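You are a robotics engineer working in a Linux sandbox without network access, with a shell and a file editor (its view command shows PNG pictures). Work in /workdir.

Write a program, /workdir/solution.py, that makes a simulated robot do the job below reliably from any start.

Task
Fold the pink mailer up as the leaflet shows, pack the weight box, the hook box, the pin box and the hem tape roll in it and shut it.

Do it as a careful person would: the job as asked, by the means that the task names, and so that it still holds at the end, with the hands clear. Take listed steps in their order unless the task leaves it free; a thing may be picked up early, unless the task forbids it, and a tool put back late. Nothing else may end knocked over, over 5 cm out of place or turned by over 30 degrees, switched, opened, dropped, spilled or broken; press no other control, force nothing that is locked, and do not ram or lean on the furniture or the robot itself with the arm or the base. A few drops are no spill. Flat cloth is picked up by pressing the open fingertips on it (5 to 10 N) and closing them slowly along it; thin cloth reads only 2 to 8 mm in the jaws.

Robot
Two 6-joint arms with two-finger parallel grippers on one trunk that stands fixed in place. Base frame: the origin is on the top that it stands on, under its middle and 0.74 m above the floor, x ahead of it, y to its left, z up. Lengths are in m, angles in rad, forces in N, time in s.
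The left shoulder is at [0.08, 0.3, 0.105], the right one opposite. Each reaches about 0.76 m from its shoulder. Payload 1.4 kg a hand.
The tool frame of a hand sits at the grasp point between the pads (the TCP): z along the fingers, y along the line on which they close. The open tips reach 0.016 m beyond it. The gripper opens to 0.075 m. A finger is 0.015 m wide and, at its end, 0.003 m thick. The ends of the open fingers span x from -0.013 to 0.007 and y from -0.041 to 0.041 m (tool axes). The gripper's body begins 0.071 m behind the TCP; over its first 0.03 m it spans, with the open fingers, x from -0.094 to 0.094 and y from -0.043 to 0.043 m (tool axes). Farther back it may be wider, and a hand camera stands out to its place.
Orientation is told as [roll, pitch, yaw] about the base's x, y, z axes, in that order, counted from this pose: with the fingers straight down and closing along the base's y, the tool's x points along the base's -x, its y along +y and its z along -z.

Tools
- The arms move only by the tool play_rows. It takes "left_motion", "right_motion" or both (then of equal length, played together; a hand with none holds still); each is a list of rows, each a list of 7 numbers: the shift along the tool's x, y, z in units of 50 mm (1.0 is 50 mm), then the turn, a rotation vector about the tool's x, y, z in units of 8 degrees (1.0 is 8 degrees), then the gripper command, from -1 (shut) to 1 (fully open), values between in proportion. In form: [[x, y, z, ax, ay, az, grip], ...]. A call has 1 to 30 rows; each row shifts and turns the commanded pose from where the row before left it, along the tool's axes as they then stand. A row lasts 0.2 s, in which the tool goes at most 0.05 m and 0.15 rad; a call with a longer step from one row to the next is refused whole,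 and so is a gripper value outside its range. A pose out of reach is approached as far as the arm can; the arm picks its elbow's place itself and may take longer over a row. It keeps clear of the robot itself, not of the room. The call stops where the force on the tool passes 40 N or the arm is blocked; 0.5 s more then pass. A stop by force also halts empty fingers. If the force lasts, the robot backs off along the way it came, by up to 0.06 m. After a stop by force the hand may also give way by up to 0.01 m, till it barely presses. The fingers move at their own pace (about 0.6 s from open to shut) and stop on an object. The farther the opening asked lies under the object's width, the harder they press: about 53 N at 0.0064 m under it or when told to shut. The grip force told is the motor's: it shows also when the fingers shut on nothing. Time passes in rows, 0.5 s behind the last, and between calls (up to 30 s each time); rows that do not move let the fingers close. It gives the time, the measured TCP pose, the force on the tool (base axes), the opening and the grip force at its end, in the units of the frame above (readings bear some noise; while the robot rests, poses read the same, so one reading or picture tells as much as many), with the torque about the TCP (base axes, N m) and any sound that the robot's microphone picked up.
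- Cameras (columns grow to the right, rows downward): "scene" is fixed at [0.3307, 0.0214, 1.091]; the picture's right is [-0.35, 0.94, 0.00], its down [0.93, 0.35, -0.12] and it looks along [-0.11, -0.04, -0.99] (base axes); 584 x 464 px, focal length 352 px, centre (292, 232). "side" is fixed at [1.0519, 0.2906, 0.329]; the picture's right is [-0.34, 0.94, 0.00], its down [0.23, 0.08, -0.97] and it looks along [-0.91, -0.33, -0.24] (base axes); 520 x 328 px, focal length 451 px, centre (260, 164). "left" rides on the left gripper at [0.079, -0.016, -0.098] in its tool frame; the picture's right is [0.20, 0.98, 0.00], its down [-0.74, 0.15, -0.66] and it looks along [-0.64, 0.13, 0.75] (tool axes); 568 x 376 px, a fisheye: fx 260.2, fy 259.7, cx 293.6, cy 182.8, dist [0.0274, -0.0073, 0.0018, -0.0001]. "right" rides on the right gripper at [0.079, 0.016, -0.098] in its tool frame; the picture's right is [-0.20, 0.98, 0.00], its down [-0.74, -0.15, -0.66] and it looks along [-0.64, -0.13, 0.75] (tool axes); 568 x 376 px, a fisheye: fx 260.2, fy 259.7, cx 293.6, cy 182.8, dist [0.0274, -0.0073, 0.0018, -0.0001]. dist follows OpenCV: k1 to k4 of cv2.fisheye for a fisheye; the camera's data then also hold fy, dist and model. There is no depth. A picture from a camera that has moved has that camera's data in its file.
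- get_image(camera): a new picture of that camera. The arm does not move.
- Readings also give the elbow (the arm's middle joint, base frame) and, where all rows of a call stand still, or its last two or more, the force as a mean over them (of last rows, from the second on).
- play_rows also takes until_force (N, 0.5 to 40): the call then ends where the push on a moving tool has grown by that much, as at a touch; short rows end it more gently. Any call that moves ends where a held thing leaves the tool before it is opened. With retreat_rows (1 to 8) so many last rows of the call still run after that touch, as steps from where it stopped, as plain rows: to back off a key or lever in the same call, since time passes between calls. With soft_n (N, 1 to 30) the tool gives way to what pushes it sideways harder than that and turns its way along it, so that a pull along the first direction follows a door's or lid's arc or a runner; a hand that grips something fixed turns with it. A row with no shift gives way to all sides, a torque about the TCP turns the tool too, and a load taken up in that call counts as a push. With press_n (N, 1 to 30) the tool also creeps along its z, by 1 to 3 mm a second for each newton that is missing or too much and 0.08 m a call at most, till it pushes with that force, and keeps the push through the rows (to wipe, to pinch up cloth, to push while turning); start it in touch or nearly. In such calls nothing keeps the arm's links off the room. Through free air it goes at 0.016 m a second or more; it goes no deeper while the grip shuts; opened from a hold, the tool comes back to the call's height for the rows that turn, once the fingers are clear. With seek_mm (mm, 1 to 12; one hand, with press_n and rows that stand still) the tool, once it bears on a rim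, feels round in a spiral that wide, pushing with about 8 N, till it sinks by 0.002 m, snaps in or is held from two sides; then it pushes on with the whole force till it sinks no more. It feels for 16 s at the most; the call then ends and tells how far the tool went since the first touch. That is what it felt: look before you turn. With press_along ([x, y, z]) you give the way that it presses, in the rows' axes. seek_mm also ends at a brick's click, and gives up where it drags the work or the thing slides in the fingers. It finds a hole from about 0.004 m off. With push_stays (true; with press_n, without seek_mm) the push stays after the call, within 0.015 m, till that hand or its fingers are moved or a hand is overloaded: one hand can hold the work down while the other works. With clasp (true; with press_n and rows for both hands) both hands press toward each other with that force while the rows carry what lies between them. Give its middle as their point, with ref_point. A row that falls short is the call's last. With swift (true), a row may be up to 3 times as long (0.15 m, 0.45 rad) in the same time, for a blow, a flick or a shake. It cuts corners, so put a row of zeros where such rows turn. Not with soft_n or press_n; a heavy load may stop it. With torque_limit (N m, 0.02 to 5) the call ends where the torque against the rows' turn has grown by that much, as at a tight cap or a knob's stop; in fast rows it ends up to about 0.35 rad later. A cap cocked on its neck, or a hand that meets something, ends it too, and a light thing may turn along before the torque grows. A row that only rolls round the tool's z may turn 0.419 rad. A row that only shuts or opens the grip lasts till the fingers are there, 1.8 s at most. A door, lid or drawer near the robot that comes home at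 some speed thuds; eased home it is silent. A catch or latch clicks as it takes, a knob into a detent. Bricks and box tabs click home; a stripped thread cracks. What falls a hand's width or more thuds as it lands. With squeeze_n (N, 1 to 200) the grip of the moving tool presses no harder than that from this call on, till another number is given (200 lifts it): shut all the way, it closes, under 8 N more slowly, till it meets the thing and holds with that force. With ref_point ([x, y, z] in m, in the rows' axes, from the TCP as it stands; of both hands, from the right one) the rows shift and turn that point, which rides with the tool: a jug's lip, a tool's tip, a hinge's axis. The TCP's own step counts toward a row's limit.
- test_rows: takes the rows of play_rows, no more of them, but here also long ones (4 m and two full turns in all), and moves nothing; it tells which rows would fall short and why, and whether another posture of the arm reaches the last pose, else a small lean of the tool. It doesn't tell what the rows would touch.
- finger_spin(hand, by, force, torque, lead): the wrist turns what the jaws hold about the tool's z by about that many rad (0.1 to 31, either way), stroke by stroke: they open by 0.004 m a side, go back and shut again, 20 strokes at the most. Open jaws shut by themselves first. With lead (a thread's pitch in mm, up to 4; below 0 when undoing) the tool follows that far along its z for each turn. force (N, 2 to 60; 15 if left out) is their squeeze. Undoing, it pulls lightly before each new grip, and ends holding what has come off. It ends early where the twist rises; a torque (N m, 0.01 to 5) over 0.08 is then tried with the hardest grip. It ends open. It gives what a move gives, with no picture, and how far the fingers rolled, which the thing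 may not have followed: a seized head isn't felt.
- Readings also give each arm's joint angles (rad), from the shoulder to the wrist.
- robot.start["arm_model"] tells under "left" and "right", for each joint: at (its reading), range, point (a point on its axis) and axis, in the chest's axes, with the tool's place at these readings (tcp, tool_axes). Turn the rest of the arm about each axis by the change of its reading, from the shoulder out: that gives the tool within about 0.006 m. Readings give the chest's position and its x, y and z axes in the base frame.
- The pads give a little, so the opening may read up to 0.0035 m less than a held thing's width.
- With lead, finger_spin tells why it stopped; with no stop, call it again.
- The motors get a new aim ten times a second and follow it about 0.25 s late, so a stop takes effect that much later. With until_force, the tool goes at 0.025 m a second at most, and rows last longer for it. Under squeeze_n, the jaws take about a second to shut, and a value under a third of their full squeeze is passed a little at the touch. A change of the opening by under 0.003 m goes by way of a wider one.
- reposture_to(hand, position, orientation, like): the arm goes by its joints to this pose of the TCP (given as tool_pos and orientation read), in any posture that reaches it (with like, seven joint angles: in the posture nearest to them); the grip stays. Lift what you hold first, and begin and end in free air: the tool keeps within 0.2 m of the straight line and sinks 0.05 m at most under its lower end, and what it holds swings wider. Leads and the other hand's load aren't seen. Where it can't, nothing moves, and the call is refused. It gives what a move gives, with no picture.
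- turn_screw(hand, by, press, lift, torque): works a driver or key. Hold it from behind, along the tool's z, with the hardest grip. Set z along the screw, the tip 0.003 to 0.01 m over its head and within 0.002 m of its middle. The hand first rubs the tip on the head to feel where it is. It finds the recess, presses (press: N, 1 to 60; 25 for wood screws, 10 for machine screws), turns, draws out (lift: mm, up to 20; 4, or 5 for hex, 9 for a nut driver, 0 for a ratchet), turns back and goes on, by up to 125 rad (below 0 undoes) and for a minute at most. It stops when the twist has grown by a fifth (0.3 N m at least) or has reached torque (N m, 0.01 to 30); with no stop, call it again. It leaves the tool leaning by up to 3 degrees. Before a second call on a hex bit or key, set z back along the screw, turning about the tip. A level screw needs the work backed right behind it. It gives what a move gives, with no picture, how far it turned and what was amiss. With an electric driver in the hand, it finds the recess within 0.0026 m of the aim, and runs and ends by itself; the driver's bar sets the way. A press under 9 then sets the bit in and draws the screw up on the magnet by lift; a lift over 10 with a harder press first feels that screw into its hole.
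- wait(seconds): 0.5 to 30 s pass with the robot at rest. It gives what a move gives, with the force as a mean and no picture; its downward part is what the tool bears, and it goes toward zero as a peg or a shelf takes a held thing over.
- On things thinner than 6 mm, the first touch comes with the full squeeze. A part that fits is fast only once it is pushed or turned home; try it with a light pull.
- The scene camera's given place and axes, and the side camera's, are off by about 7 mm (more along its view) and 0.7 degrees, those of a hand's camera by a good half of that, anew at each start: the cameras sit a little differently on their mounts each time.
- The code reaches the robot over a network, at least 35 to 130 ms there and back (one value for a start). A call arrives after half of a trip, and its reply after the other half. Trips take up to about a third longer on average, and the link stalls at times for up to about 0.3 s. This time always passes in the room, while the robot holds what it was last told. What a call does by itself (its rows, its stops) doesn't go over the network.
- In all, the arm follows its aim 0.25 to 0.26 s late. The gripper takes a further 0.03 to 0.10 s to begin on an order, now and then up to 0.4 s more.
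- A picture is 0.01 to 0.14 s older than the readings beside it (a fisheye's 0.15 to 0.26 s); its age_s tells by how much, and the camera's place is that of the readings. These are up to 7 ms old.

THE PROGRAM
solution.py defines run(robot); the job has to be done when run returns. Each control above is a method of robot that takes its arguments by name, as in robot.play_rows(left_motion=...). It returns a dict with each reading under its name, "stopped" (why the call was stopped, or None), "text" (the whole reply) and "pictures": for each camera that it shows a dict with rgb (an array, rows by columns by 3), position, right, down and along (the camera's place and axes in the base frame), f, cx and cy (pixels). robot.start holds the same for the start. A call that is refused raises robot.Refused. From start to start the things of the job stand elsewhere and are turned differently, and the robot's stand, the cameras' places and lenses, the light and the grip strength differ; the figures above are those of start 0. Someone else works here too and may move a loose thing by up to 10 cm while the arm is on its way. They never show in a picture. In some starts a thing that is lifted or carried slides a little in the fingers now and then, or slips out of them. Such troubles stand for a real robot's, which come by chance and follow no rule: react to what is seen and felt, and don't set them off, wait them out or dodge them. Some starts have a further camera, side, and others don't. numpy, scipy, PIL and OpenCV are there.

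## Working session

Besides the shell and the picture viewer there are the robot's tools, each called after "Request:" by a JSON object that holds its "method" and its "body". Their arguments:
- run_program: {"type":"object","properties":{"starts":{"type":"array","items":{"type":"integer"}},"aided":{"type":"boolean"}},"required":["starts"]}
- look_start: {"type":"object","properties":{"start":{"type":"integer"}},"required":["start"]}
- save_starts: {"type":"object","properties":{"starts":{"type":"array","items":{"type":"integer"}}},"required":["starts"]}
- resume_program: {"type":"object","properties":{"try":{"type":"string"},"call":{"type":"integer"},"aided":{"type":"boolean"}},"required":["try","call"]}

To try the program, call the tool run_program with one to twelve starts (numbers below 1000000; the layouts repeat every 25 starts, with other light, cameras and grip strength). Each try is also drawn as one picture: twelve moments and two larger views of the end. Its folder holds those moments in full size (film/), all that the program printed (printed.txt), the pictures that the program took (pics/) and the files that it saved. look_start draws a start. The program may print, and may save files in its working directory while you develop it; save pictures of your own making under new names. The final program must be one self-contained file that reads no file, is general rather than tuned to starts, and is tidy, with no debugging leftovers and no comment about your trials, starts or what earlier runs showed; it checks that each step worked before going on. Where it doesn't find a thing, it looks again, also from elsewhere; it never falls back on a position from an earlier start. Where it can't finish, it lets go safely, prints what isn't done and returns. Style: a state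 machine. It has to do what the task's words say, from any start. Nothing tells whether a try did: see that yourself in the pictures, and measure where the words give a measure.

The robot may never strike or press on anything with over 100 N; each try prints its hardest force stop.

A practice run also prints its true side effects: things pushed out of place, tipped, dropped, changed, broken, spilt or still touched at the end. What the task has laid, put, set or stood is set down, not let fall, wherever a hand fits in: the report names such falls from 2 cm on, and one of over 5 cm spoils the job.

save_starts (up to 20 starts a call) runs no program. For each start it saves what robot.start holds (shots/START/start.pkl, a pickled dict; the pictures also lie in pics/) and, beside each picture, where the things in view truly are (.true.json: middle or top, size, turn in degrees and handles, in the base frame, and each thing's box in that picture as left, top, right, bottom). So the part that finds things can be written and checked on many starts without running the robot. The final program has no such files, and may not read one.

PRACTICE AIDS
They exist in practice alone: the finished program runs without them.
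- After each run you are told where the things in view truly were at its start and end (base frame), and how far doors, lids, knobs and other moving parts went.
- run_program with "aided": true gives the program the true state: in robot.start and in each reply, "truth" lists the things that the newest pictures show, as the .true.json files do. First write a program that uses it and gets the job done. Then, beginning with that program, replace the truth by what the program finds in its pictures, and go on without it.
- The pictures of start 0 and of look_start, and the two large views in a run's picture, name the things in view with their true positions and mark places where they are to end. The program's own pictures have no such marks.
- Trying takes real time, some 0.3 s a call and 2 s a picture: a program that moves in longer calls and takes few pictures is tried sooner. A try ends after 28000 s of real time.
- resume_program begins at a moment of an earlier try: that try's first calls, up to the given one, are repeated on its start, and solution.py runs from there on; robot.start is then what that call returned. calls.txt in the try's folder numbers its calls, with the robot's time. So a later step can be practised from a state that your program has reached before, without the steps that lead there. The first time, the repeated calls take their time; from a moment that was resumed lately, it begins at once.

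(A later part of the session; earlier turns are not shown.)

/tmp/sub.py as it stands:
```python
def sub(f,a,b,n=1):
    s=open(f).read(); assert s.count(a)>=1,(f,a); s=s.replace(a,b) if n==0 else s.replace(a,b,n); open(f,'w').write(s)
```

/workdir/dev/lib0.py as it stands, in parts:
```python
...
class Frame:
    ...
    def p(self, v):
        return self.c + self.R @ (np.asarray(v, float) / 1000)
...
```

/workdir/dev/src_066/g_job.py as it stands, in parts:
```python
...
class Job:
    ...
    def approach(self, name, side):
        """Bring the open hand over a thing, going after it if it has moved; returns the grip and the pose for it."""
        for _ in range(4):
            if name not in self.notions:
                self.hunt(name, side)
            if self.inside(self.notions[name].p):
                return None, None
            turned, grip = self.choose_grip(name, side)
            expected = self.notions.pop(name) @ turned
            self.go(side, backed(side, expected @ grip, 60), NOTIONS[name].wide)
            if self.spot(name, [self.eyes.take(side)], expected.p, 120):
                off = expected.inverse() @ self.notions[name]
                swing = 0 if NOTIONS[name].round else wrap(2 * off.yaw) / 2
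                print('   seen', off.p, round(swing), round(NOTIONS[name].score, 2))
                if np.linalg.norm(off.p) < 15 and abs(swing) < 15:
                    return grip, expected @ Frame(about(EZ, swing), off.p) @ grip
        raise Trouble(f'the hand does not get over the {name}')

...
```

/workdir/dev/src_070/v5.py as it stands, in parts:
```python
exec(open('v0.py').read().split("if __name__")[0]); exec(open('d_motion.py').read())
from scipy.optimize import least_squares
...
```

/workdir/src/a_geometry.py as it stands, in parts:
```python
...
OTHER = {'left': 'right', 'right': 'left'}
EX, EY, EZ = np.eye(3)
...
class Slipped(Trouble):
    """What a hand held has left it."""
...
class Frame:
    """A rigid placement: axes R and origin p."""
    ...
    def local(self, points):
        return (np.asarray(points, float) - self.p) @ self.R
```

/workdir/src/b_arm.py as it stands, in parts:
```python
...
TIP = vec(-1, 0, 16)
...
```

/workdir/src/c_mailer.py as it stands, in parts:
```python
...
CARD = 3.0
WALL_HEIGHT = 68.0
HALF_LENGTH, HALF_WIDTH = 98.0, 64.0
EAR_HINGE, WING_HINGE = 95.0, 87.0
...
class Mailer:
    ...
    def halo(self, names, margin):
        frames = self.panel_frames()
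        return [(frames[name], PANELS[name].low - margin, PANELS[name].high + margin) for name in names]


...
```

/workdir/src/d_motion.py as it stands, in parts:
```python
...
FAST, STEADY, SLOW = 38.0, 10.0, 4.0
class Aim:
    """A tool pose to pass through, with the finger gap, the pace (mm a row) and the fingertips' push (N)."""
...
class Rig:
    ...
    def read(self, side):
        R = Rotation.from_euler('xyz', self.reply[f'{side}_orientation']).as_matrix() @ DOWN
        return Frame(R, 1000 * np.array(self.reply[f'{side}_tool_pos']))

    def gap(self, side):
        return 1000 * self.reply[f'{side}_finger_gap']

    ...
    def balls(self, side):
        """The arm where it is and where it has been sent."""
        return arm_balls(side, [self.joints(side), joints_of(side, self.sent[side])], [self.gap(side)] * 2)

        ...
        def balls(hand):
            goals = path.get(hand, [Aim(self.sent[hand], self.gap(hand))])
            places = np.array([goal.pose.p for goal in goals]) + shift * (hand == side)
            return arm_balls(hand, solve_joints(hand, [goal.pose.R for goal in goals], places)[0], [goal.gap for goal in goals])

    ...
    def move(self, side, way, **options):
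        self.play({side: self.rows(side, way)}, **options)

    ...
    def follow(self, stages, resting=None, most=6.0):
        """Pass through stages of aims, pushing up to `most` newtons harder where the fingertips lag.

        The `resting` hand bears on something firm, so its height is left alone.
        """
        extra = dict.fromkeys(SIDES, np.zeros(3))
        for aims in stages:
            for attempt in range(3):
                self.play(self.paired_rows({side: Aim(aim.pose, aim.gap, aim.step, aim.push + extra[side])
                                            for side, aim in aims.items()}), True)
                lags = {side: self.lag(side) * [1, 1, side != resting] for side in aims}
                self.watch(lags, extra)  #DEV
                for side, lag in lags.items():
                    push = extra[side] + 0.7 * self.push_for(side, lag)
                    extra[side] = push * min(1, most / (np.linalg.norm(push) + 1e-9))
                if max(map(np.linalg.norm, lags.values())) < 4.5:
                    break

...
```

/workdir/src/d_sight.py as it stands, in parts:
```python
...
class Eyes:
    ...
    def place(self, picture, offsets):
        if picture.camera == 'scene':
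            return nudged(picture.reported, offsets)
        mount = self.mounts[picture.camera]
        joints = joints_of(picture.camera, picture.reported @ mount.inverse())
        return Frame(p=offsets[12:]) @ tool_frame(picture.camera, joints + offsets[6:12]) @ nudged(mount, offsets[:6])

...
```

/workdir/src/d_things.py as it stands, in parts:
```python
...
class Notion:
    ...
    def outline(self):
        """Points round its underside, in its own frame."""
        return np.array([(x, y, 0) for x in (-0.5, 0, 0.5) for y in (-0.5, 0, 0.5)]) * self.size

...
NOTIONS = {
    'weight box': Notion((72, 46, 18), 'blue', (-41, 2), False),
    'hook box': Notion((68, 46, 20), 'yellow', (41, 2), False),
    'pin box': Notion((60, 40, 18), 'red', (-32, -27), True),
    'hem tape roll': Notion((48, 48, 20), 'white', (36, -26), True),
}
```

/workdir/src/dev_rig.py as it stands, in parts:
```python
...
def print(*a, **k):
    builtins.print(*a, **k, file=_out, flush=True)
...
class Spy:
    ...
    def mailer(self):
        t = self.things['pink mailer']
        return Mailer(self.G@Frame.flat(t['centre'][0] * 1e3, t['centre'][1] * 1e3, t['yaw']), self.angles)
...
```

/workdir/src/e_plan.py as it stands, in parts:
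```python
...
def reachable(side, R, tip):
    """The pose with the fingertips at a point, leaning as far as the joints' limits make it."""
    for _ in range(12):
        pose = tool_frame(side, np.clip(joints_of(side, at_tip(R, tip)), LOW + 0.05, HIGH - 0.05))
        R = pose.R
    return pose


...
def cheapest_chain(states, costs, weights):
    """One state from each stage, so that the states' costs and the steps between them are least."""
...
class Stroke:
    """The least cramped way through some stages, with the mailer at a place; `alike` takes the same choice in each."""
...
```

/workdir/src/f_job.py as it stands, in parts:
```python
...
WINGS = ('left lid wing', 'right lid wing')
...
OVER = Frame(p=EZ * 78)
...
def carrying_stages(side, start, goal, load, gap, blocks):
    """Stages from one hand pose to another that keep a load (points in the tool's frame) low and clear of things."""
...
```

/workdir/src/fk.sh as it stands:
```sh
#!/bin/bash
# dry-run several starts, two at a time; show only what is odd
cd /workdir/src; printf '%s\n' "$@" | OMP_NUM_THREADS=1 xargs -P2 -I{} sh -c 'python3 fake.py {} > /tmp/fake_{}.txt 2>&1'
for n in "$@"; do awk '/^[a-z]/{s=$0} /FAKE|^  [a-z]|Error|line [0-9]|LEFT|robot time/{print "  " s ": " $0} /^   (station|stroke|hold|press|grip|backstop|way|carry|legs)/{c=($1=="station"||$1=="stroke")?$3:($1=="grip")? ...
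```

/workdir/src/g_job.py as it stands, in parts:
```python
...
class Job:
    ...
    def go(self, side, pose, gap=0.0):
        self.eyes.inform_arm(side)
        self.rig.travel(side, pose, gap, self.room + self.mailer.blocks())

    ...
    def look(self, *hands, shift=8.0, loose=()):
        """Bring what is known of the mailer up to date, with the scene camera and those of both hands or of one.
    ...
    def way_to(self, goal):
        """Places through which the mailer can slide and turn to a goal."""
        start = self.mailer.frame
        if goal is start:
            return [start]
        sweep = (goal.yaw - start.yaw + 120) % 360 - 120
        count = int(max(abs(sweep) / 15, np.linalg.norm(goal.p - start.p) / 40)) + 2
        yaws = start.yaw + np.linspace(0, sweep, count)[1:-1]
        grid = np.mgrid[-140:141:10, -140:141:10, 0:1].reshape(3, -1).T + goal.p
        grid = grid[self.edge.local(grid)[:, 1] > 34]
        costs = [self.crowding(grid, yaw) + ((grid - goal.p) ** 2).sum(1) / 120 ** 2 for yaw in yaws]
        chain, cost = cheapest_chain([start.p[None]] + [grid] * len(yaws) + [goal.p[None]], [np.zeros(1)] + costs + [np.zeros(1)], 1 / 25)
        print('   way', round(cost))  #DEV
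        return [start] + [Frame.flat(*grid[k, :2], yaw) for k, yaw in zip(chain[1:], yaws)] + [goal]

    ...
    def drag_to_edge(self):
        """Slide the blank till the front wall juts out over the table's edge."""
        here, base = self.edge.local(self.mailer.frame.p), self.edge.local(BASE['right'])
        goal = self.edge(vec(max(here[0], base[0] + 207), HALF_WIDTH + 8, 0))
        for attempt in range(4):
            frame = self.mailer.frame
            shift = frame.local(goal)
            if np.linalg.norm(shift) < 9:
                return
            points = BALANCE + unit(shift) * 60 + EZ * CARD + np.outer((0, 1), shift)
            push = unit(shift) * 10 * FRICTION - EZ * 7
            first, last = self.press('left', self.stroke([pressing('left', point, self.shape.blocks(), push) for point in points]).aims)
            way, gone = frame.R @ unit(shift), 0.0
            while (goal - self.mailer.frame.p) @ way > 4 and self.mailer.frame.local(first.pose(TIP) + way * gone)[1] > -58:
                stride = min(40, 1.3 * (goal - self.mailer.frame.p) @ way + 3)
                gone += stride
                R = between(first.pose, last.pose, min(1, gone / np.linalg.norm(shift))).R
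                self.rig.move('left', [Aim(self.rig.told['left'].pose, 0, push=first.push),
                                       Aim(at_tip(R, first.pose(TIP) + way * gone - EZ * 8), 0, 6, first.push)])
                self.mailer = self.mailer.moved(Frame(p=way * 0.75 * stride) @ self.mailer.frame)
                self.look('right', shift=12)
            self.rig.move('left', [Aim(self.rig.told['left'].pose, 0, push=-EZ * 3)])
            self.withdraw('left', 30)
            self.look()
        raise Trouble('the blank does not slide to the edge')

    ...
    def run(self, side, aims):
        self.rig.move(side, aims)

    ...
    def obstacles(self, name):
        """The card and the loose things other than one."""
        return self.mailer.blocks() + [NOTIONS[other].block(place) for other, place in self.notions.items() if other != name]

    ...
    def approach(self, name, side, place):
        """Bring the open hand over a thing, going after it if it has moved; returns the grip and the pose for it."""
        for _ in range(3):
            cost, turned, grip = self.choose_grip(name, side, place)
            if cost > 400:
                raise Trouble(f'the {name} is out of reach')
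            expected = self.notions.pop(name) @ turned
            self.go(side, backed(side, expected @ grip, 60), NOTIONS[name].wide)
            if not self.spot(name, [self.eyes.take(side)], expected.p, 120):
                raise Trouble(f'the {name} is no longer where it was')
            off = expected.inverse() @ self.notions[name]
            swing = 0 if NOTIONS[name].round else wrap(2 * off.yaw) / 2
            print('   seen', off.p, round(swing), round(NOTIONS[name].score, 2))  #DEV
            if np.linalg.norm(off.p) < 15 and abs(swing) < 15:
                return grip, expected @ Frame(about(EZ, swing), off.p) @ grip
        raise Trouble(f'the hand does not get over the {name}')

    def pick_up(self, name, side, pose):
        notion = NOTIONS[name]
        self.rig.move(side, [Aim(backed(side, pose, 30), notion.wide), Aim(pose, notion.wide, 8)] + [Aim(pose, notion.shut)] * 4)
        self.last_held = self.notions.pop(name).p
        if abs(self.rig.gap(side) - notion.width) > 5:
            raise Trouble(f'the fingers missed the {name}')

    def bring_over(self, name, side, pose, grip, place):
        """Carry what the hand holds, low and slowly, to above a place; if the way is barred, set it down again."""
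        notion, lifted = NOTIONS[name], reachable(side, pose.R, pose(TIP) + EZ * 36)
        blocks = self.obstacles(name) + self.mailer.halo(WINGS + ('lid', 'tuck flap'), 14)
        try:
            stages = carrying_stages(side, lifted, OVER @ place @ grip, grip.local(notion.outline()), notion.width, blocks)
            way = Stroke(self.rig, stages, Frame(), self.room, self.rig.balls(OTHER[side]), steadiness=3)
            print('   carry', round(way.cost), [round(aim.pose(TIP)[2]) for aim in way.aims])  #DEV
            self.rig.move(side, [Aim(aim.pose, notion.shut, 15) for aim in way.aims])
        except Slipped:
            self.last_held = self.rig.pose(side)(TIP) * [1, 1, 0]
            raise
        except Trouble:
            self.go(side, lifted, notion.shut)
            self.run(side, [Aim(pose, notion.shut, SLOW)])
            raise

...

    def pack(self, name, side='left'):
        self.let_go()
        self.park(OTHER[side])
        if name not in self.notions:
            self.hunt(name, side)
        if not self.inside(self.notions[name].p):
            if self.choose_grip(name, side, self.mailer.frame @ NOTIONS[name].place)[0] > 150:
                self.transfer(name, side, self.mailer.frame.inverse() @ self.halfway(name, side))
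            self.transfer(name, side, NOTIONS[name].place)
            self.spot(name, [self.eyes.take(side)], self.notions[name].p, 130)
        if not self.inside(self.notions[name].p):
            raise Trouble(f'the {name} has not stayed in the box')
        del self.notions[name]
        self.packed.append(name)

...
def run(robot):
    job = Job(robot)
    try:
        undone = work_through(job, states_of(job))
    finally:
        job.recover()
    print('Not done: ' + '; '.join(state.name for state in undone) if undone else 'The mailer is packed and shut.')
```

```bash
cd /workdir/src; python3 - <<'E'
exec(open('/tmp/sub.py').read())
s=open('g_job.py').read()
a=s.index('    def bring_over('); b=s.index('    def pack(self')
s=s[:a]+'''    def carrying_way(self, name, side, pose, grip, place):
        """Aims that carry a thing, low and slowly, from where it is gripped to above a place."""
        notion, lifted = NOTIONS[name], reachable(side, pose.R, pose(TIP) + EZ * 36)
        blocks = self.obstacles(name) + self.mailer.halo(WINGS + ('lid', 'tuck flap'), 14)
        stages = carrying_stages(side, lifted, OVER @ place @ grip, grip.local(notion.outline()), notion.width, blocks)
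        way = Stroke(self.rig, stages, Frame(), self.room, self.rig.balls(OTHER[side]), steadiness=3)
        print('   carry', round(way.cost), [round(aim.pose(TIP)[2]) for aim in way.aims])  #DEV
        return [Aim(aim.pose, notion.shut, 15) for aim in way.aims]

    def lower(self, name, side, grip, place):
        """Lower a thing that hangs above a place in the mailer's frame, and make sure that it is still in the fingers."""
        notion = NOTIONS[name]
        self.look(side)
        down = self.mailer.frame @ place @ grip
        if np.linalg.norm((OVER @ down).p - self.rig.told[side].pose.p) > 25:
            self.go(side, OVER @ down, notion.shut)
        self.run(side, [Aim(OVER @ down, notion.shut), Aim(Frame(p=EZ * 10) @ down, notion.shut, 12), Aim(down, notion.shut, SLOW)])
        if abs(self.rig.gap(side) - notion.width) > 5:
            raise Slipped(f'the {name} has left the fingers')

    def transfer(self, name, side, place):
        """Pick a thing up and set it down at a place in the mailer's frame; if the way is barred, put it back."""
        notion = NOTIONS[name]
        grip, pose = self.approach(name, side, self.mailer.frame @ place)
        way = self.carrying_way(name, side, pose, grip, self.mailer.frame @ place)
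        self.pick_up(name, side, pose)
        try:
            self.run(side, way)
            self.lower(name, side, grip, place)
        except Trouble as trouble:
            here = self.rig.pose(side)
            self.last_held = here(TIP) * [1, 1, 0]
            if not isinstance(trouble, Slipped) and abs(self.rig.gap(side) - notion.width) < 5:
                nearest = np.argmin([np.linalg.norm((aim.pose.p - here.p)[:2]) for aim in way])
                self.run(side, way[nearest::-1] + [Aim(pose, notion.shut, SLOW)])
                self.last_held = pose(TIP) * [1, 1, 0]
            raise
        down = self.rig.told[side].pose
        self.rig.move(side, [Aim(down, notion.width + 6)] * 3 + [Aim(OVER @ down, notion.width + 6, 14)])
        self.notions[name], self.last_held = self.mailer.frame @ place, None

'''+s[b:]
open('g_job.py','w').write(s)
sub('c_mailer.py','WALL_HEIGHT = 68.0\n','')
sub('d_motion.py','for attempt in range(3):\n                self.play','for _ in range(3):\n                self.play')
sub('g_job.py','for attempt in range(4):\n            frame = self.mailer.frame','for _ in range(4):\n            frame = self.mailer.frame')
sub('g_job.py',"""        chain, cost = cheapest_chain([start.p[None]] + [grid] * len(yaws) + [goal.p[None]], [np.zeros(1)] + costs + [np.zeros(1)], 1 / 25)
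        print('   way', round(cost))  #DEV
""","""        chain, _ = cheapest_chain([start.p[None]] + [grid] * len(yaws) + [goal.p[None]], [np.zeros(1), *costs, np.zeros(1)], 1 / 25)
        print('   way', round(_))  #DEV
""")
E
./mk.sh x4.py; time ./fk.sh 8 9 18 0 4 12 11 16 1 6 17 2
```

```text
 fold up the back wall: station 57 82 [ 175. -115.] 230 [36, 36]
 fold in the right front ear: way 88
 shut the lid: LEFT []
 shut the lid: 8 robot time 655 cpu 54.6 tests 7
 fold up the back wall: station 58 162 [ 155. -135.] 230 [74, 66]
 fold up the back wall: stroke right 74 0 0 0 5 19 4 2 11 1 1 1 0 3 6 36>72 c138 
 fold in the right front ear: way 142
 roll in the left wall: station 53 87 [270. -85.] 285 [74, 0]
 roll in the left wall: stroke left 71 1 26 0 0 0 0 0 0 0 0 1 1 56>-60 c-155 | 55
 set the box between the arms: station 42 82 [210. 60.] 285 [34, 35, 0, 0]
 shut the lid: LEFT []
 shut the lid: 9 robot time 635 cpu 55.2 tests 14
 fold up the back wall: station 53 74 [175. -95.] 230 [31, 31]
 fold in the right front ear: way 87
 shut the lid: LEFT []
 shut the lid: 18 robot time 635 cpu 54.7 tests 13
 shut the lid: LEFT []
 shut the lid: 0 robot time 627 cpu 52.1 tests 3
 pack the pin box: carry 114 [48, 45, 45, 45, 45, 73, 101, 115, 129, 115, 11
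 shut the lid: LEFT []
 shut the lid: 4 robot time 620 cpu 51.4 tests 6
 shut the lid: LEFT []
 shut the lid: 12 robot time 664 cpu 53.7 tests 1
 fold up the front wall: press 490 490 24>-30 c-125
 fold up the front wall: FAKE: robot gap 38, table gap -4 ('both', 0, 5, [[197.0, 159.0, -18.0], [258.0, 111.0, 15.0]]) ['raise_front_wall', 'fold_wal
 fold in the left back ear: FAKE: robot gap 9, table gap 111 ('right', 4, 10, [[339.0, 292.0, 204.0], [164.0, -144.0, 52.0]]) ['<lambda>', 'fold_ear',
 shut the lid: LEFT []
 shut the lid: 11 robot time 683 cpu 57.4 tests 4
 fold up the front wall: press 264 264 24>-59 c-149
 fold up the front wall: FAKE: robot gap 24, table gap -8 ('both', 23, 29, [[192.0, 156.0, -12.0], [265.0, 123.0, 44.0]]) ['raise_front_wall', 'fold_w
 fold up the front wall: FAKE: robot gap 27, table gap 0 ('both', 6, 15, [[192.0, 156.0, -12.0], [286.0, 128.0, 54.0]]) ['raise_front_wall', 'fold_wal
 set the box between the arms: station 57 115 [230. 0.] 270 [75, 31, 0, 0]
 fold the tuck flap: stroke right 75 0 0 0 0 0 1 1 67 0 6 45>96 c-96 | 47>76 c
 shut the lid: LEFT []
 shut the lid: 16 robot time 653 cpu 55.9 tests 12
 pack the hook box: carry 97 [50, 45, 45, 45, 45, 45, 59, 73, 87, 101, 115, 1
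 pack the hem tape roll: carry 90 [50, 45, 45, 45, 45, 45, 45, 45, 45, 45, 59, 73,
 shut the lid: LEFT []
 shut the lid: 1 robot time 620 cpu 49.3 tests 5
 shut the lid: LEFT []
 shut the lid: 6 robot time 624 cpu 50.7 tests 2
 fold up the back wall: station 56 79 [175. -75.] 230 [28, 33]
 fold up the back wall: press 84 84 24>-100 c35
 shut the lid: LEFT []
 shut the lid: 17 robot time 660 cpu 44.7 tests 4
 pack the hook box: carry 107 [50, 45, 45, 45, 45, 45, 45, 59, 45, 45, 59, 73
 pack the hem tape roll: carry 93 [50, 45, 45, 45, 45, 45, 45, 45, 45, 59, 73, 87,
 shut the lid: LEFT []
 shut the lid: 2 robot time 618 cpu 40.7 tests 5
real	5m13.741s
user	10m14.573s
sys	0m2.451s
```

Request:
{"method": "run_program", "body": {"starts": [83,84,93,75,79,87,86,91,76,81,92,77], "aided": true}}

```text
start 83: the program ran to its end; ended at 850 s after 580 calls; force stops 0; side effects: none; picture: runs/071_start83/film.png
truly, at the start (base frame, m): pink mailer middle [0.127, -0.141, 0.002], turned 45.0 degrees; weight box middle [0.388, 0.194, 0.014], turned 149.0 degrees; pink mailer inside top [0.124, -0.139, 0.003], turned 45.0 degrees; hook box middle [0.304, 0.253, 0.015], turned 142.0 degrees; pin box middle [0.343, 0.13, 0.014], turned 147.0 degrees; hem tape roll middle [0.259, 0.188, 0.015], turned 145.0 degrees; thread guide post middle [0.467, 0.41, 0.027], turned 45.0 degrees; notions order tray middle [0.324, 0.191, 0.005], turned 145.0 degrees; bobbin cover middle [0.516, 0.368, 0.018], turned 45.0 degrees; pin rack middle [0.52, 0.407, 0.009], turned 45.0 degrees; bobbin case middle [0.58, 0.297, 0.007], turned 45.0 degrees; spool pin middle [0.516, 0.46, 0.051], turned 45.0 degrees; spool felt middle [0.563, 0.414, 0.015], turned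 45.0 degrees; pink mailer right front ear middle [0.282, -0.121, 0.002], turned to -0.0 degrees (shut 90.0, open 0.0); pink mailer front wall middle [0.195, -0.209, 0.002], turned to 0.0 degrees (shut 90.0, open 0.0); wound bobbin middle [0.629, 0.346, 0.006], turned 45.0 degrees
truly, at the end (base frame, m): pink mailer middle [0.204, -0.021, 0.002], turned -91.0 degrees; weight box middle [0.24, 0.016, 0.012], turned 90.0 degrees; pink mailer inside top [0.208, -0.021, 0.003], turned -91.0 degrees; hook box middle [0.236, -0.073, 0.013], turned 82.0 degrees; pin box middle [0.194, 0.011, 0.012], turned -92.0 degrees; hem tape roll middle [0.184, -0.056, 0.013], turned -98.0 degrees; notions order tray middle [0.324, 0.191, 0.005], turned 145.0 degrees; thread guide post middle [0.467, 0.41, 0.027], turned 45.0 degrees; pink mailer right wall top middle [0.203, -0.116, 0.067], turned to 79.6 degrees (shut 90.0, open 0.0); pink mailer right back ear middle [0.238, -0.116, 0.033], turned to 89.6 degrees (shut 90.0, open 0.0); pink mailer right outer wall middle [0.203, -0.119, 0.034], turned to 89.7 degrees (shut 90.0, open 0.0); bobbin cover middle [0.516, 0.368, 0.018], turned 45.0 degrees; pink mailer right lid wing middle [0.204, -0.108, 0.04], turned to 89.1 degrees (shut 90.0, open 0.0); pink mailer right inner wall middle [0.203, -0.112, 0.036], turned to 99.7 degrees (shut 90.0, open 0.0); pink mailer left wall top middle [0.206, 0.075, 0.067], turned to 80.4 degrees (shut 90.0, open 0.0); pink mailer left back ear middle [0.241, 0.074, 0.033], turned to 89.6 degrees (shut 90.0, open 0.0)
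truly, parts that move: pink mailer right front ear turns from 90 (shut) to 0 (open) degrees: -0 at the start, -72.5 to 159.9 on the way, 89.6 at the end; pink mailer front wall turns from 90 (shut) to 0 (open) degrees: 0 at the start, 0 to 159.3 on the way, 86.7 at the end; pink mailer right outer wall turns from 90 (shut) to 0 (open) degrees: 0 at the start, 0 to 90.4 on the way, 89.7 at the end; pink mailer right back ear turns from 90 (shut) to 0 (open) degrees: 0 at the start, 0 to 149.3 on the way, 89.6 at the end; pink mailer right wall top turns from 90 (shut) to 0 (open) degrees: 0 at the start, 0 to 99.4 on the way, 79.6 at the end; pink mailer right inner wall turns from 90 (shut) to 0 (open) degrees: 0 at the start, 0 to 111.4 on the way, 99.7 at the end; pink mailer back wall turns from 90 (shut) to 0 (open) degrees: -0 at the start, -0.2 to 132 on the way, 90.3 at the end; pink mailer right lid wing turns from 90 (shut) to 0 (open) degrees: 0 at the start, 0 to 150.6 on the way, 89.1 at the end

start 84: the program ran to its end; ended at 847 s after 606 calls; force stops 0; side effects: none; picture: runs/071_start84/film.png
truly, at the start (base frame, m): pink mailer middle [0.092, -0.106, 0.002], turned 45.0 degrees; weight box middle [0.418, 0.119, 0.014], turned 113.0 degrees; pink mailer inside top [0.089, -0.103, 0.003], turned 45.0 degrees; hook box middle [0.384, 0.215, 0.015], turned 106.0 degrees; pin box middle [0.345, 0.093, 0.014], turned 111.0 degrees; hem tape roll middle [0.31, 0.189, 0.015], turned 109.0 degrees; bobbin cover middle [0.481, 0.403, 0.018], turned 45.0 degrees; thread guide post middle [0.431, 0.445, 0.027], turned 45.0 degrees; notions order tray middle [0.365, 0.154, 0.005], turned 109.0 degrees; bobbin case middle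 [0.544, 0.332, 0.007], turned 45.0 degrees; pin rack middle [0.484, 0.442, 0.009], turned 45.0 degrees; spool felt middle [0.528, 0.45, 0.015], turned 45.0 degrees; spool pin middle [0.481, 0.495, 0.051], turned 45.0 degrees; wound bobbin middle [0.594, 0.382, 0.006], turned 45.0 degrees; hem guide middle [0.629, 0.31, 0.008], turned 45.0 degrees; pink mailer right front ear middle [0.247, -0.086, 0.002], turned to -0.0 degrees (shut 90.0, open 0.0)
truly, at the end (base frame, m): pink mailer middle [0.218, 0.054, 0.002], turned -73.0 degrees; weight box middle [0.237, 0.097, 0.012], turned 107.0 degrees; pink mailer inside top [0.222, 0.055, 0.003], turned -73.0 degrees; hook box middle [0.262, 0.013, 0.013], turned 98.0 degrees; pin box middle [0.186, 0.076, 0.012], turned 108.0 degrees; hem tape roll middle [0.207, 0.011, 0.013], turned -113.0 degrees; pink mailer left lid wing middle [0.23, 0.149, 0.129], turned to 87.7 degrees (shut 90.0, open 0.0); pink mailer lid middle [0.279, 0.072, 0.129], turned to 4.9 degrees (shut 90.0, open 0.0); pink mailer tuck flap middle [0.253, 0.064, 0.209], turned to 49.6 degrees (shut 90.0, open 0.0); notions order tray middle [0.372, 0.16, 0.005], turned 112.0 degrees; pink mailer left back ear middle [0.226, 0.155, 0.034], turned to 89.6 degrees (shut 90.0, open 0.0); pink mailer left wall top middle [0.191, 0.145, 0.067], turned to 79.4 degrees (shut 90.0, open 0.0); thread guide post middle [0.431, 0.445, 0.027], turned 45.0 degrees; bobbin cover middle [0.481, 0.403, 0.018], turned 45.0 degrees; pink mailer left outer wall middle [0.19, 0.148, 0.034], turned to 89.6 degrees (shut 90.0, open 0.0); pink mailer left inner wall middle [0.192, 0.141, 0.036], turned to 99.8 degrees (shut 90.0, open 0.0)
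truly, parts that move: pink mailer right front ear turns from 90 (shut) to 0 (open) degrees: -0 at the start, -49.6 to 165.5 on the way, 89.5 at the end; pink mailer right outer wall turns from 90 (shut) to 0 (open) degrees: 0 at the start, -0.1 to 90.4 on the way, 89.6 at the end; pink mailer right wall top turns from 90 (shut) to 0 (open) degrees: 0 at the start, -0.1 to 98.6 on the way, 81 at the end; pink mailer right inner wall turns from 90 (shut) to 0 (open) degrees: 0 at the start, 0 to 111.5 on the way, 98.3 at the end; pink mailer right back ear turns from 90 (shut) to 0 (open) degrees: 0 at the start, 0 to 156.5 on the way, 89.6 at the end; pink mailer front wall turns from 90 (shut) to 0 (open) degrees: 0 at the start, 0 to 152.5 on the way, 86.2 at the end; pink mailer back wall turns from 90 (shut) to 0 (open) degrees: -0 at the start, -0.2 to 119.3 on the way, 88.2 at the end; pink mailer right lid wing turns from 90 (shut) to 0 (open) degrees: 0 at the start, 0 to 145.6 on the way, 83.1 at the end

start 93: the program ran to its end; ended at 839 s after 583 calls; force stops 0; side effects: none; picture: runs/071_start93/film.png
truly, at the start (base frame, m): pink mailer middle [0.092, -0.106, 0.002], turned 45.0 degrees; weight box middle [0.344, 0.152, 0.014], turned -26.0 degrees; pink mailer inside top [0.089, -0.103, 0.003], turned 45.0 degrees; hook box middle [0.432, 0.101, 0.015], turned -33.0 degrees; pin box middle [0.383, 0.219, 0.014], turned -28.0 degrees; hem tape roll middle [0.472, 0.169, 0.015], turned -30.0 degrees; bobbin cover middle [0.481, 0.403, 0.018], turned 45.0 degrees; thread guide post middle [0.431, 0.445, 0.027], turned 45.0 degrees; notions order tray middle [0.408, 0.16, 0.005], turned -30.0 degrees; bobbin case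 middle [0.544, 0.332, 0.007], turned 45.0 degrees; pin rack middle [0.484, 0.442, 0.009], turned 45.0 degrees; spool felt middle [0.528, 0.45, 0.015], turned 45.0 degrees; spool pin middle [0.481, 0.495, 0.051], turned 45.0 degrees; wound bobbin middle [0.594, 0.382, 0.006], turned 45.0 degrees; hem guide middle [0.629, 0.31, 0.008], turned 45.0 degrees; pink mailer right front ear middle [0.247, -0.086, 0.002], turned to -0.0 degrees (shut 90.0, open 0.0)
truly, at the end (base frame, m): pink mailer middle [0.219, -0.01, 0.002], turned -89.0 degrees; weight box middle [0.253, 0.027, 0.012], turned -90.0 degrees; pink mailer inside top [0.223, -0.01, 0.003], turned -89.0 degrees; hook box middle [0.254, -0.056, 0.013], turned -93.0 degrees; pin box middle [0.193, 0.022, 0.012], turned -89.0 degrees; hem tape roll middle [0.198, -0.05, 0.013], turned -112.0 degrees; notions order tray middle [0.409, 0.163, 0.005], turned -32.0 degrees; thread guide post middle [0.431, 0.445, 0.027], turned 45.0 degrees; pink mailer right wall top middle [0.22, -0.105, 0.067], turned to 80.8 degrees (shut 90.0, open 0.0); pink mailer right back ear middle [0.257, -0.104, 0.034], turned to 89.5 degrees (shut 90.0, open 0.0); bobbin cover middle [0.481, 0.403, 0.018], turned 45.0 degrees; pink mailer left wall top middle [0.218, 0.086, 0.067], turned to 78.6 degrees (shut 90.0, open 0.0); pink mailer right outer wall middle [0.22, -0.108, 0.034], turned to 89.6 degrees (shut 90.0, open 0.0); pink mailer right lid wing middle [0.225, -0.097, 0.04], turned to 89.1 degrees (shut 90.0, open 0.0); pink mailer right inner wall middle [0.22, -0.101, 0.036], turned to 98.5 degrees (shut 90.0, open 0.0); pink mailer left outer wall middle [0.218, 0.089, 0.034], turned to 89.6 degrees (shut 90.0, open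 0.0)
truly, parts that move: pink mailer right front ear turns from 90 (shut) to 0 (open) degrees: -0 at the start, -68.2 to 168.9 on the way, 89.5 at the end; pink mailer right outer wall turns from 90 (shut) to 0 (open) degrees: 0 at the start, 0 to 90.7 on the way, 89.6 at the end; pink mailer right wall top turns from 90 (shut) to 0 (open) degrees: 0 at the start, 0 to 94.5 on the way, 80.8 at the end; pink mailer right inner wall turns from 90 (shut) to 0 (open) degrees: 0 at the start, 0 to 111.7 on the way, 98.5 at the end; pink mailer right back ear turns from 90 (shut) to 0 (open) degrees: 0 at the start, -13.1 to 147.9 on the way, 89.5 at the end; pink mailer front wall turns from 90 (shut) to 0 (open) degrees: 0 at the start, 0 to 158.1 on the way, 85.3 at the end; pink mailer back wall turns from 90 (shut) to 0 (open) degrees: -0 at the start, -0.5 to 135 on the way, 86.7 at the end; pink mailer right lid wing turns from 90 (shut) to 0 (open) degrees: 0 at the start, 0 to 147.7 on the way, 89.1 at the end

start 75: the program ran to its end; ended at 761 s after 516 calls; force stops 0; side effects: none; picture: runs/071_start75/film.png
truly, at the start (base frame, m): pink mailer middle [0.092, -0.106, 0.002], turned 45.0 degrees; weight box middle [0.339, 0.238, 0.014], turned -42.0 degrees; pink mailer inside top [0.089, -0.103, 0.003], turned 45.0 degrees; hook box middle [0.41, 0.164, 0.015], turned -49.0 degrees; pin box middle [0.395, 0.292, 0.014], turned -44.0 degrees; hem tape roll middle [0.466, 0.219, 0.015], turned -46.0 degrees; notions order tray middle [0.402, 0.228, 0.005], turned -46.0 degrees; bobbin cover middle [0.481, 0.403, 0.018], turned 45.0 degrees; thread guide post middle [0.431, 0.445, 0.027], turned 45.0 degrees; bobbin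 case middle [0.544, 0.332, 0.007], turned 45.0 degrees; pin rack middle [0.484, 0.442, 0.009], turned 45.0 degrees; spool felt middle [0.528, 0.45, 0.015], turned 45.0 degrees; spool pin middle [0.481, 0.495, 0.051], turned 45.0 degrees; wound bobbin middle [0.594, 0.382, 0.006], turned 45.0 degrees; hem guide middle [0.629, 0.31, 0.008], turned 45.0 degrees; pink mailer right front ear middle [0.247, -0.086, 0.002], turned to -0.0 degrees (shut 90.0, open 0.0)
truly, at the end (base frame, m): pink mailer middle [0.23, -0.004, 0.002], turned -88.0 degrees; weight box middle [0.263, 0.036, 0.012], turned -88.0 degrees; pink mailer inside top [0.234, -0.003, 0.003], turned -88.0 degrees; hook box middle [0.264, -0.05, 0.013], turned -96.0 degrees; pin box middle [0.215, 0.027, 0.012], turned -87.0 degrees; hem tape roll middle [0.206, -0.044, 0.013], turned -125.0 degrees; notions order tray middle [0.402, 0.228, 0.005], turned -46.0 degrees; thread guide post middle [0.431, 0.445, 0.027], turned 45.0 degrees; pink mailer right wall top middle [0.234, -0.099, 0.067], turned to 80.0 degrees (shut 90.0, open 0.0); bobbin cover middle [0.481, 0.403, 0.018], turned 45.0 degrees; pink mailer left wall top middle [0.225, 0.091, 0.067], turned to 80.1 degrees (shut 90.0, open 0.0); pink mailer right back ear middle [0.268, -0.097, 0.032], turned to 89.6 degrees (shut 90.0, open 0.0); pink mailer left back ear middle [0.26, 0.093, 0.032], turned to 89.6 degrees (shut 90.0, open 0.0); pink mailer right outer wall middle [0.234, -0.102, 0.034], turned to 89.7 degrees (shut 90.0, open 0.0); pink mailer right inner wall middle [0.233, -0.095, 0.036], turned to 99.3 degrees (shut 90.0, open 0.0); pink mailer right lid wing middle [0.233, -0.091, 0.04], turned to 89.9 degrees (shut 90.0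, open 0.0)
truly, parts that move: pink mailer right front ear turns from 90 (shut) to 0 (open) degrees: -0 at the start, -58 to 159.4 on the way, 89.6 at the end; pink mailer right outer wall turns from 90 (shut) to 0 (open) degrees: 0 at the start, -0.1 to 90.4 on the way, 89.7 at the end; pink mailer right wall top turns from 90 (shut) to 0 (open) degrees: 0 at the start, 0 to 99.4 on the way, 80 at the end; pink mailer right inner wall turns from 90 (shut) to 0 (open) degrees: 0 at the start, 0 to 110.8 on the way, 99.3 at the end; pink mailer right back ear turns from 90 (shut) to 0 (open) degrees: 0 at the start, -8 to 154.1 on the way, 89.6 at the end; pink mailer front wall turns from 90 (shut) to 0 (open) degrees: 0 at the start, 0 to 155.1 on the way, 86 at the end; pink mailer back wall turns from 90 (shut) to 0 (open) degrees: -0 at the start, -0.2 to 138.8 on the way, 91.2 at the end; pink mailer right lid wing turns from 90 (shut) to 0 (open) degrees: 0 at the start, 0 to 155.6 on the way, 89.9 at the end

start 79: the program ran to its end; ended at 789 s after 495 calls; force stops 0; side effects: none; picture: runs/071_start79/film.png
truly, at the start (base frame, m): pink mailer middle [0.233, 0.035, 0.002], turned 45.0 degrees; weight box middle [0.544, 0.328, 0.014], turned -137.0 degrees; pink mailer inside top [0.231, 0.038, 0.003], turned 45.0 degrees; hook box middle [0.465, 0.264, 0.015], turned -144.0 degrees; pin box middle [0.593, 0.267, 0.014], turned -139.0 degrees; hem tape roll middle [0.514, 0.202, 0.015], turned -141.0 degrees; pink mailer right inner wall middle [0.376, 0.178, 0.002], turned to 0.0 degrees (shut 90.0, open 0.0); notions order tray middle [0.529, 0.265, 0.005], turned -141.0 degrees; pink mailer right wall top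 middle [0.351, 0.153, 0.002], turned to 0.0 degrees (shut 90.0, open 0.0); pink mailer right back ear middle [0.253, 0.19, 0.002], turned to 0.0 degrees (shut 90.0, open 0.0); pink mailer right outer wall middle [0.326, 0.128, 0.002], turned to 0.0 degrees (shut 90.0, open 0.0); pink mailer right lid wing middle [0.176, 0.25, 0.002], turned to 0.0 degrees (shut 90.0, open 0.0); pink mailer right front ear middle [0.388, 0.055, 0.002], turned to -0.0 degrees (shut 90.0, open 0.0); pink mailer left front ear middle [0.213, -0.119, 0.002], turned to -0.0 degrees (shut 90.0, open 0.0); pink mailer front wall middle [0.301, -0.033, 0.002], turned to 0.0 degrees (shut 90.0, open 0.0); pink mailer back wall middle [0.165, 0.104, 0.002], turned to -0.0 degrees (shut 90.0, open 0.0)
truly, at the end (base frame, m): pink mailer middle [0.235, 0.002, 0.002], turned -90.0 degrees; weight box middle [0.271, 0.045, 0.012], turned 94.0 degrees; pink mailer inside top [0.239, 0.002, 0.003], turned -90.0 degrees; hook box middle [0.273, -0.044, 0.013], turned 86.0 degrees; pin box middle [0.223, 0.033, 0.012], turned -90.0 degrees; hem tape roll middle [0.22, -0.038, 0.013], turned -63.0 degrees; pink mailer right wall top middle [0.236, -0.093, 0.067], turned to 79.7 degrees (shut 90.0, open 0.0); pink mailer left wall top middle [0.235, 0.097, 0.067], turned to 82.2 degrees (shut 90.0, open 0.0); pink mailer right back ear middle [0.271, -0.093, 0.032], turned to 89.6 degrees (shut 90.0, open 0.0); pink mailer left back ear middle [0.27, 0.097, 0.032], turned to 89.6 degrees (shut 90.0, open 0.0); pink mailer right outer wall middle [0.236, -0.096, 0.034], turned to 89.7 degrees (shut 90.0, open 0.0); pink mailer left outer wall middle [0.235, 0.101, 0.034], turned to 89.6 degrees (shut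 90.0, open 0.0); pink mailer right inner wall middle [0.236, -0.089, 0.036], turned to 99.6 degrees (shut 90.0, open 0.0); pink mailer right lid wing middle [0.237, -0.085, 0.04], turned to 89.1 degrees (shut 90.0, open 0.0); notions order tray middle [0.529, 0.265, 0.005], turned -141.0 degrees; pink mailer left inner wall middle [0.235, 0.094, 0.035], turned to 97.1 degrees (shut 90.0, open 0.0)
truly, parts that move: pink mailer right inner wall turns from 90 (shut) to 0 (open) degrees: 0 at the start, 0 to 110.3 on the way, 99.6 at the end; pink mailer right wall top turns from 90 (shut) to 0 (open) degrees: 0 at the start, 0 to 98.6 on the way, 79.7 at the end; pink mailer right back ear turns from 90 (shut) to 0 (open) degrees: 0 at the start, -10.7 to 148.4 on the way, 89.6 at the end; pink mailer right outer wall turns from 90 (shut) to 0 (open) degrees: 0 at the start, 0 to 90.4 on the way, 89.7 at the end; pink mailer right lid wing turns from 90 (shut) to 0 (open) degrees: 0 at the start, 0 to 147.9 on the way, 89.1 at the end; pink mailer right front ear turns from 90 (shut) to 0 (open) degrees: -0 at the start, -54 to 168.7 on the way, 89.6 at the end; pink mailer left front ear turns from 90 (shut) to 0 (open) degrees: -0 at the start, -54 to 159.2 on the way, 89.5 at the end; pink mailer front wall turns from 90 (shut) to 0 (open) degrees: 0 at the start, -0.1 to 154 on the way, 86.2 at the end

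start 87: the program ran to its end; ended at 836 s after 585 calls; force stops 0; side effects: none; picture: runs/071_start87/film.png
truly, at the start (base frame, m): pink mailer middle [0.092, -0.106, 0.002], turned 45.0 degrees; weight box middle [0.457, 0.24, 0.014], turned 177.0 degrees; pink mailer inside top [0.089, -0.103, 0.003], turned 45.0 degrees; hook box middle [0.356, 0.252, 0.015], turned 170.0 degrees; pin box middle [0.448, 0.162, 0.014], turned 175.0 degrees; hem tape roll middle [0.346, 0.174, 0.015], turned 173.0 degrees; notions order tray middle [0.402, 0.207, 0.005], turned 173.0 degrees; bobbin cover middle [0.481, 0.403, 0.018], turned 45.0 degrees; thread guide post middle [0.431, 0.445, 0.027], turned 45.0 degrees; bobbin case middle [0.544, 0.332, 0.007], turned 45.0 degrees; pin rack middle [0.484, 0.442, 0.009], turned 45.0 degrees; spool felt middle [0.528, 0.45, 0.015], turned 45.0 degrees; spool pin middle [0.481, 0.495, 0.051], turned 45.0 degrees; wound bobbin middle [0.594, 0.382, 0.006], turned 45.0 degrees; hem guide middle [0.629, 0.31, 0.008], turned 45.0 degrees; pink mailer right front ear middle [0.247, -0.086, 0.002], turned to -0.0 degrees (shut 90.0, open 0.0)
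truly, at the end (base frame, m): pink mailer middle [0.252, -0.004, 0.002], turned -89.0 degrees; weight box middle [0.287, 0.035, 0.012], turned 92.0 degrees; pink mailer inside top [0.256, -0.004, 0.003], turned -89.0 degrees; hook box middle [0.286, -0.054, 0.013], turned 86.0 degrees; pin box middle [0.233, 0.027, 0.012], turned -90.0 degrees; hem tape roll middle [0.234, -0.042, 0.013], turned -70.0 degrees; notions order tray middle [0.401, 0.21, 0.005], turned 172.0 degrees; thread guide post middle [0.431, 0.445, 0.027], turned 45.0 degrees; pink mailer right wall top middle [0.254, -0.099, 0.067], turned to 80.8 degrees (shut 90.0, open 0.0); pink mailer left wall top middle [0.25, 0.091, 0.067], turned to 82.8 degrees (shut 90.0, open 0.0); bobbin cover middle [0.481, 0.403, 0.018], turned 45.0 degrees; pink mailer right back ear middle [0.289, -0.098, 0.032], turned to 89.6 degrees (shut 90.0, open 0.0); pink mailer right outer wall middle [0.254, -0.102, 0.034], turned to 89.6 degrees (shut 90.0, open 0.0); pink mailer left back ear middle [0.285, 0.092, 0.032], turned to 89.6 degrees (shut 90.0, open 0.0); pink mailer right inner wall middle [0.254, -0.095, 0.036], turned to 98.5 degrees (shut 90.0, open 0.0); pink mailer right lid wing middle [0.254, -0.091, 0.04], turned to 89.1 degrees (shut 90.0, open 0.0)
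truly, parts that move: pink mailer right front ear turns from 90 (shut) to 0 (open) degrees: -0 at the start, -59.4 to 170.8 on the way, 89.6 at the end; pink mailer right outer wall turns from 90 (shut) to 0 (open) degrees: 0 at the start, 0 to 90.4 on the way, 89.6 at the end; pink mailer right wall top turns from 90 (shut) to 0 (open) degrees: 0 at the start, -0.1 to 98 on the way, 80.8 at the end; pink mailer right inner wall turns from 90 (shut) to 0 (open) degrees: 0 at the start, -0.1 to 110.3 on the way, 98.5 at the end; pink mailer right back ear turns from 90 (shut) to 0 (open) degrees: 0 at the start, -4.7 to 148.1 on the way, 89.6 at the end; pink mailer front wall turns from 90 (shut) to 0 (open) degrees: 0 at the start, 0 to 155.4 on the way, 86.1 at the end; pink mailer back wall turns from 90 (shut) to 0 (open) degrees: -0 at the start, -0.6 to 137.1 on the way, 91.2 at the end; pink mailer right lid wing turns from 90 (shut) to 0 (open) degrees: 0 at the start, 0 to 152.3 on the way, 89.1 at the end

start 86: the program ran to its end; ended at 956 s after 604 calls; force stops 0; side effects: none; picture: runs/071_start86/film.png
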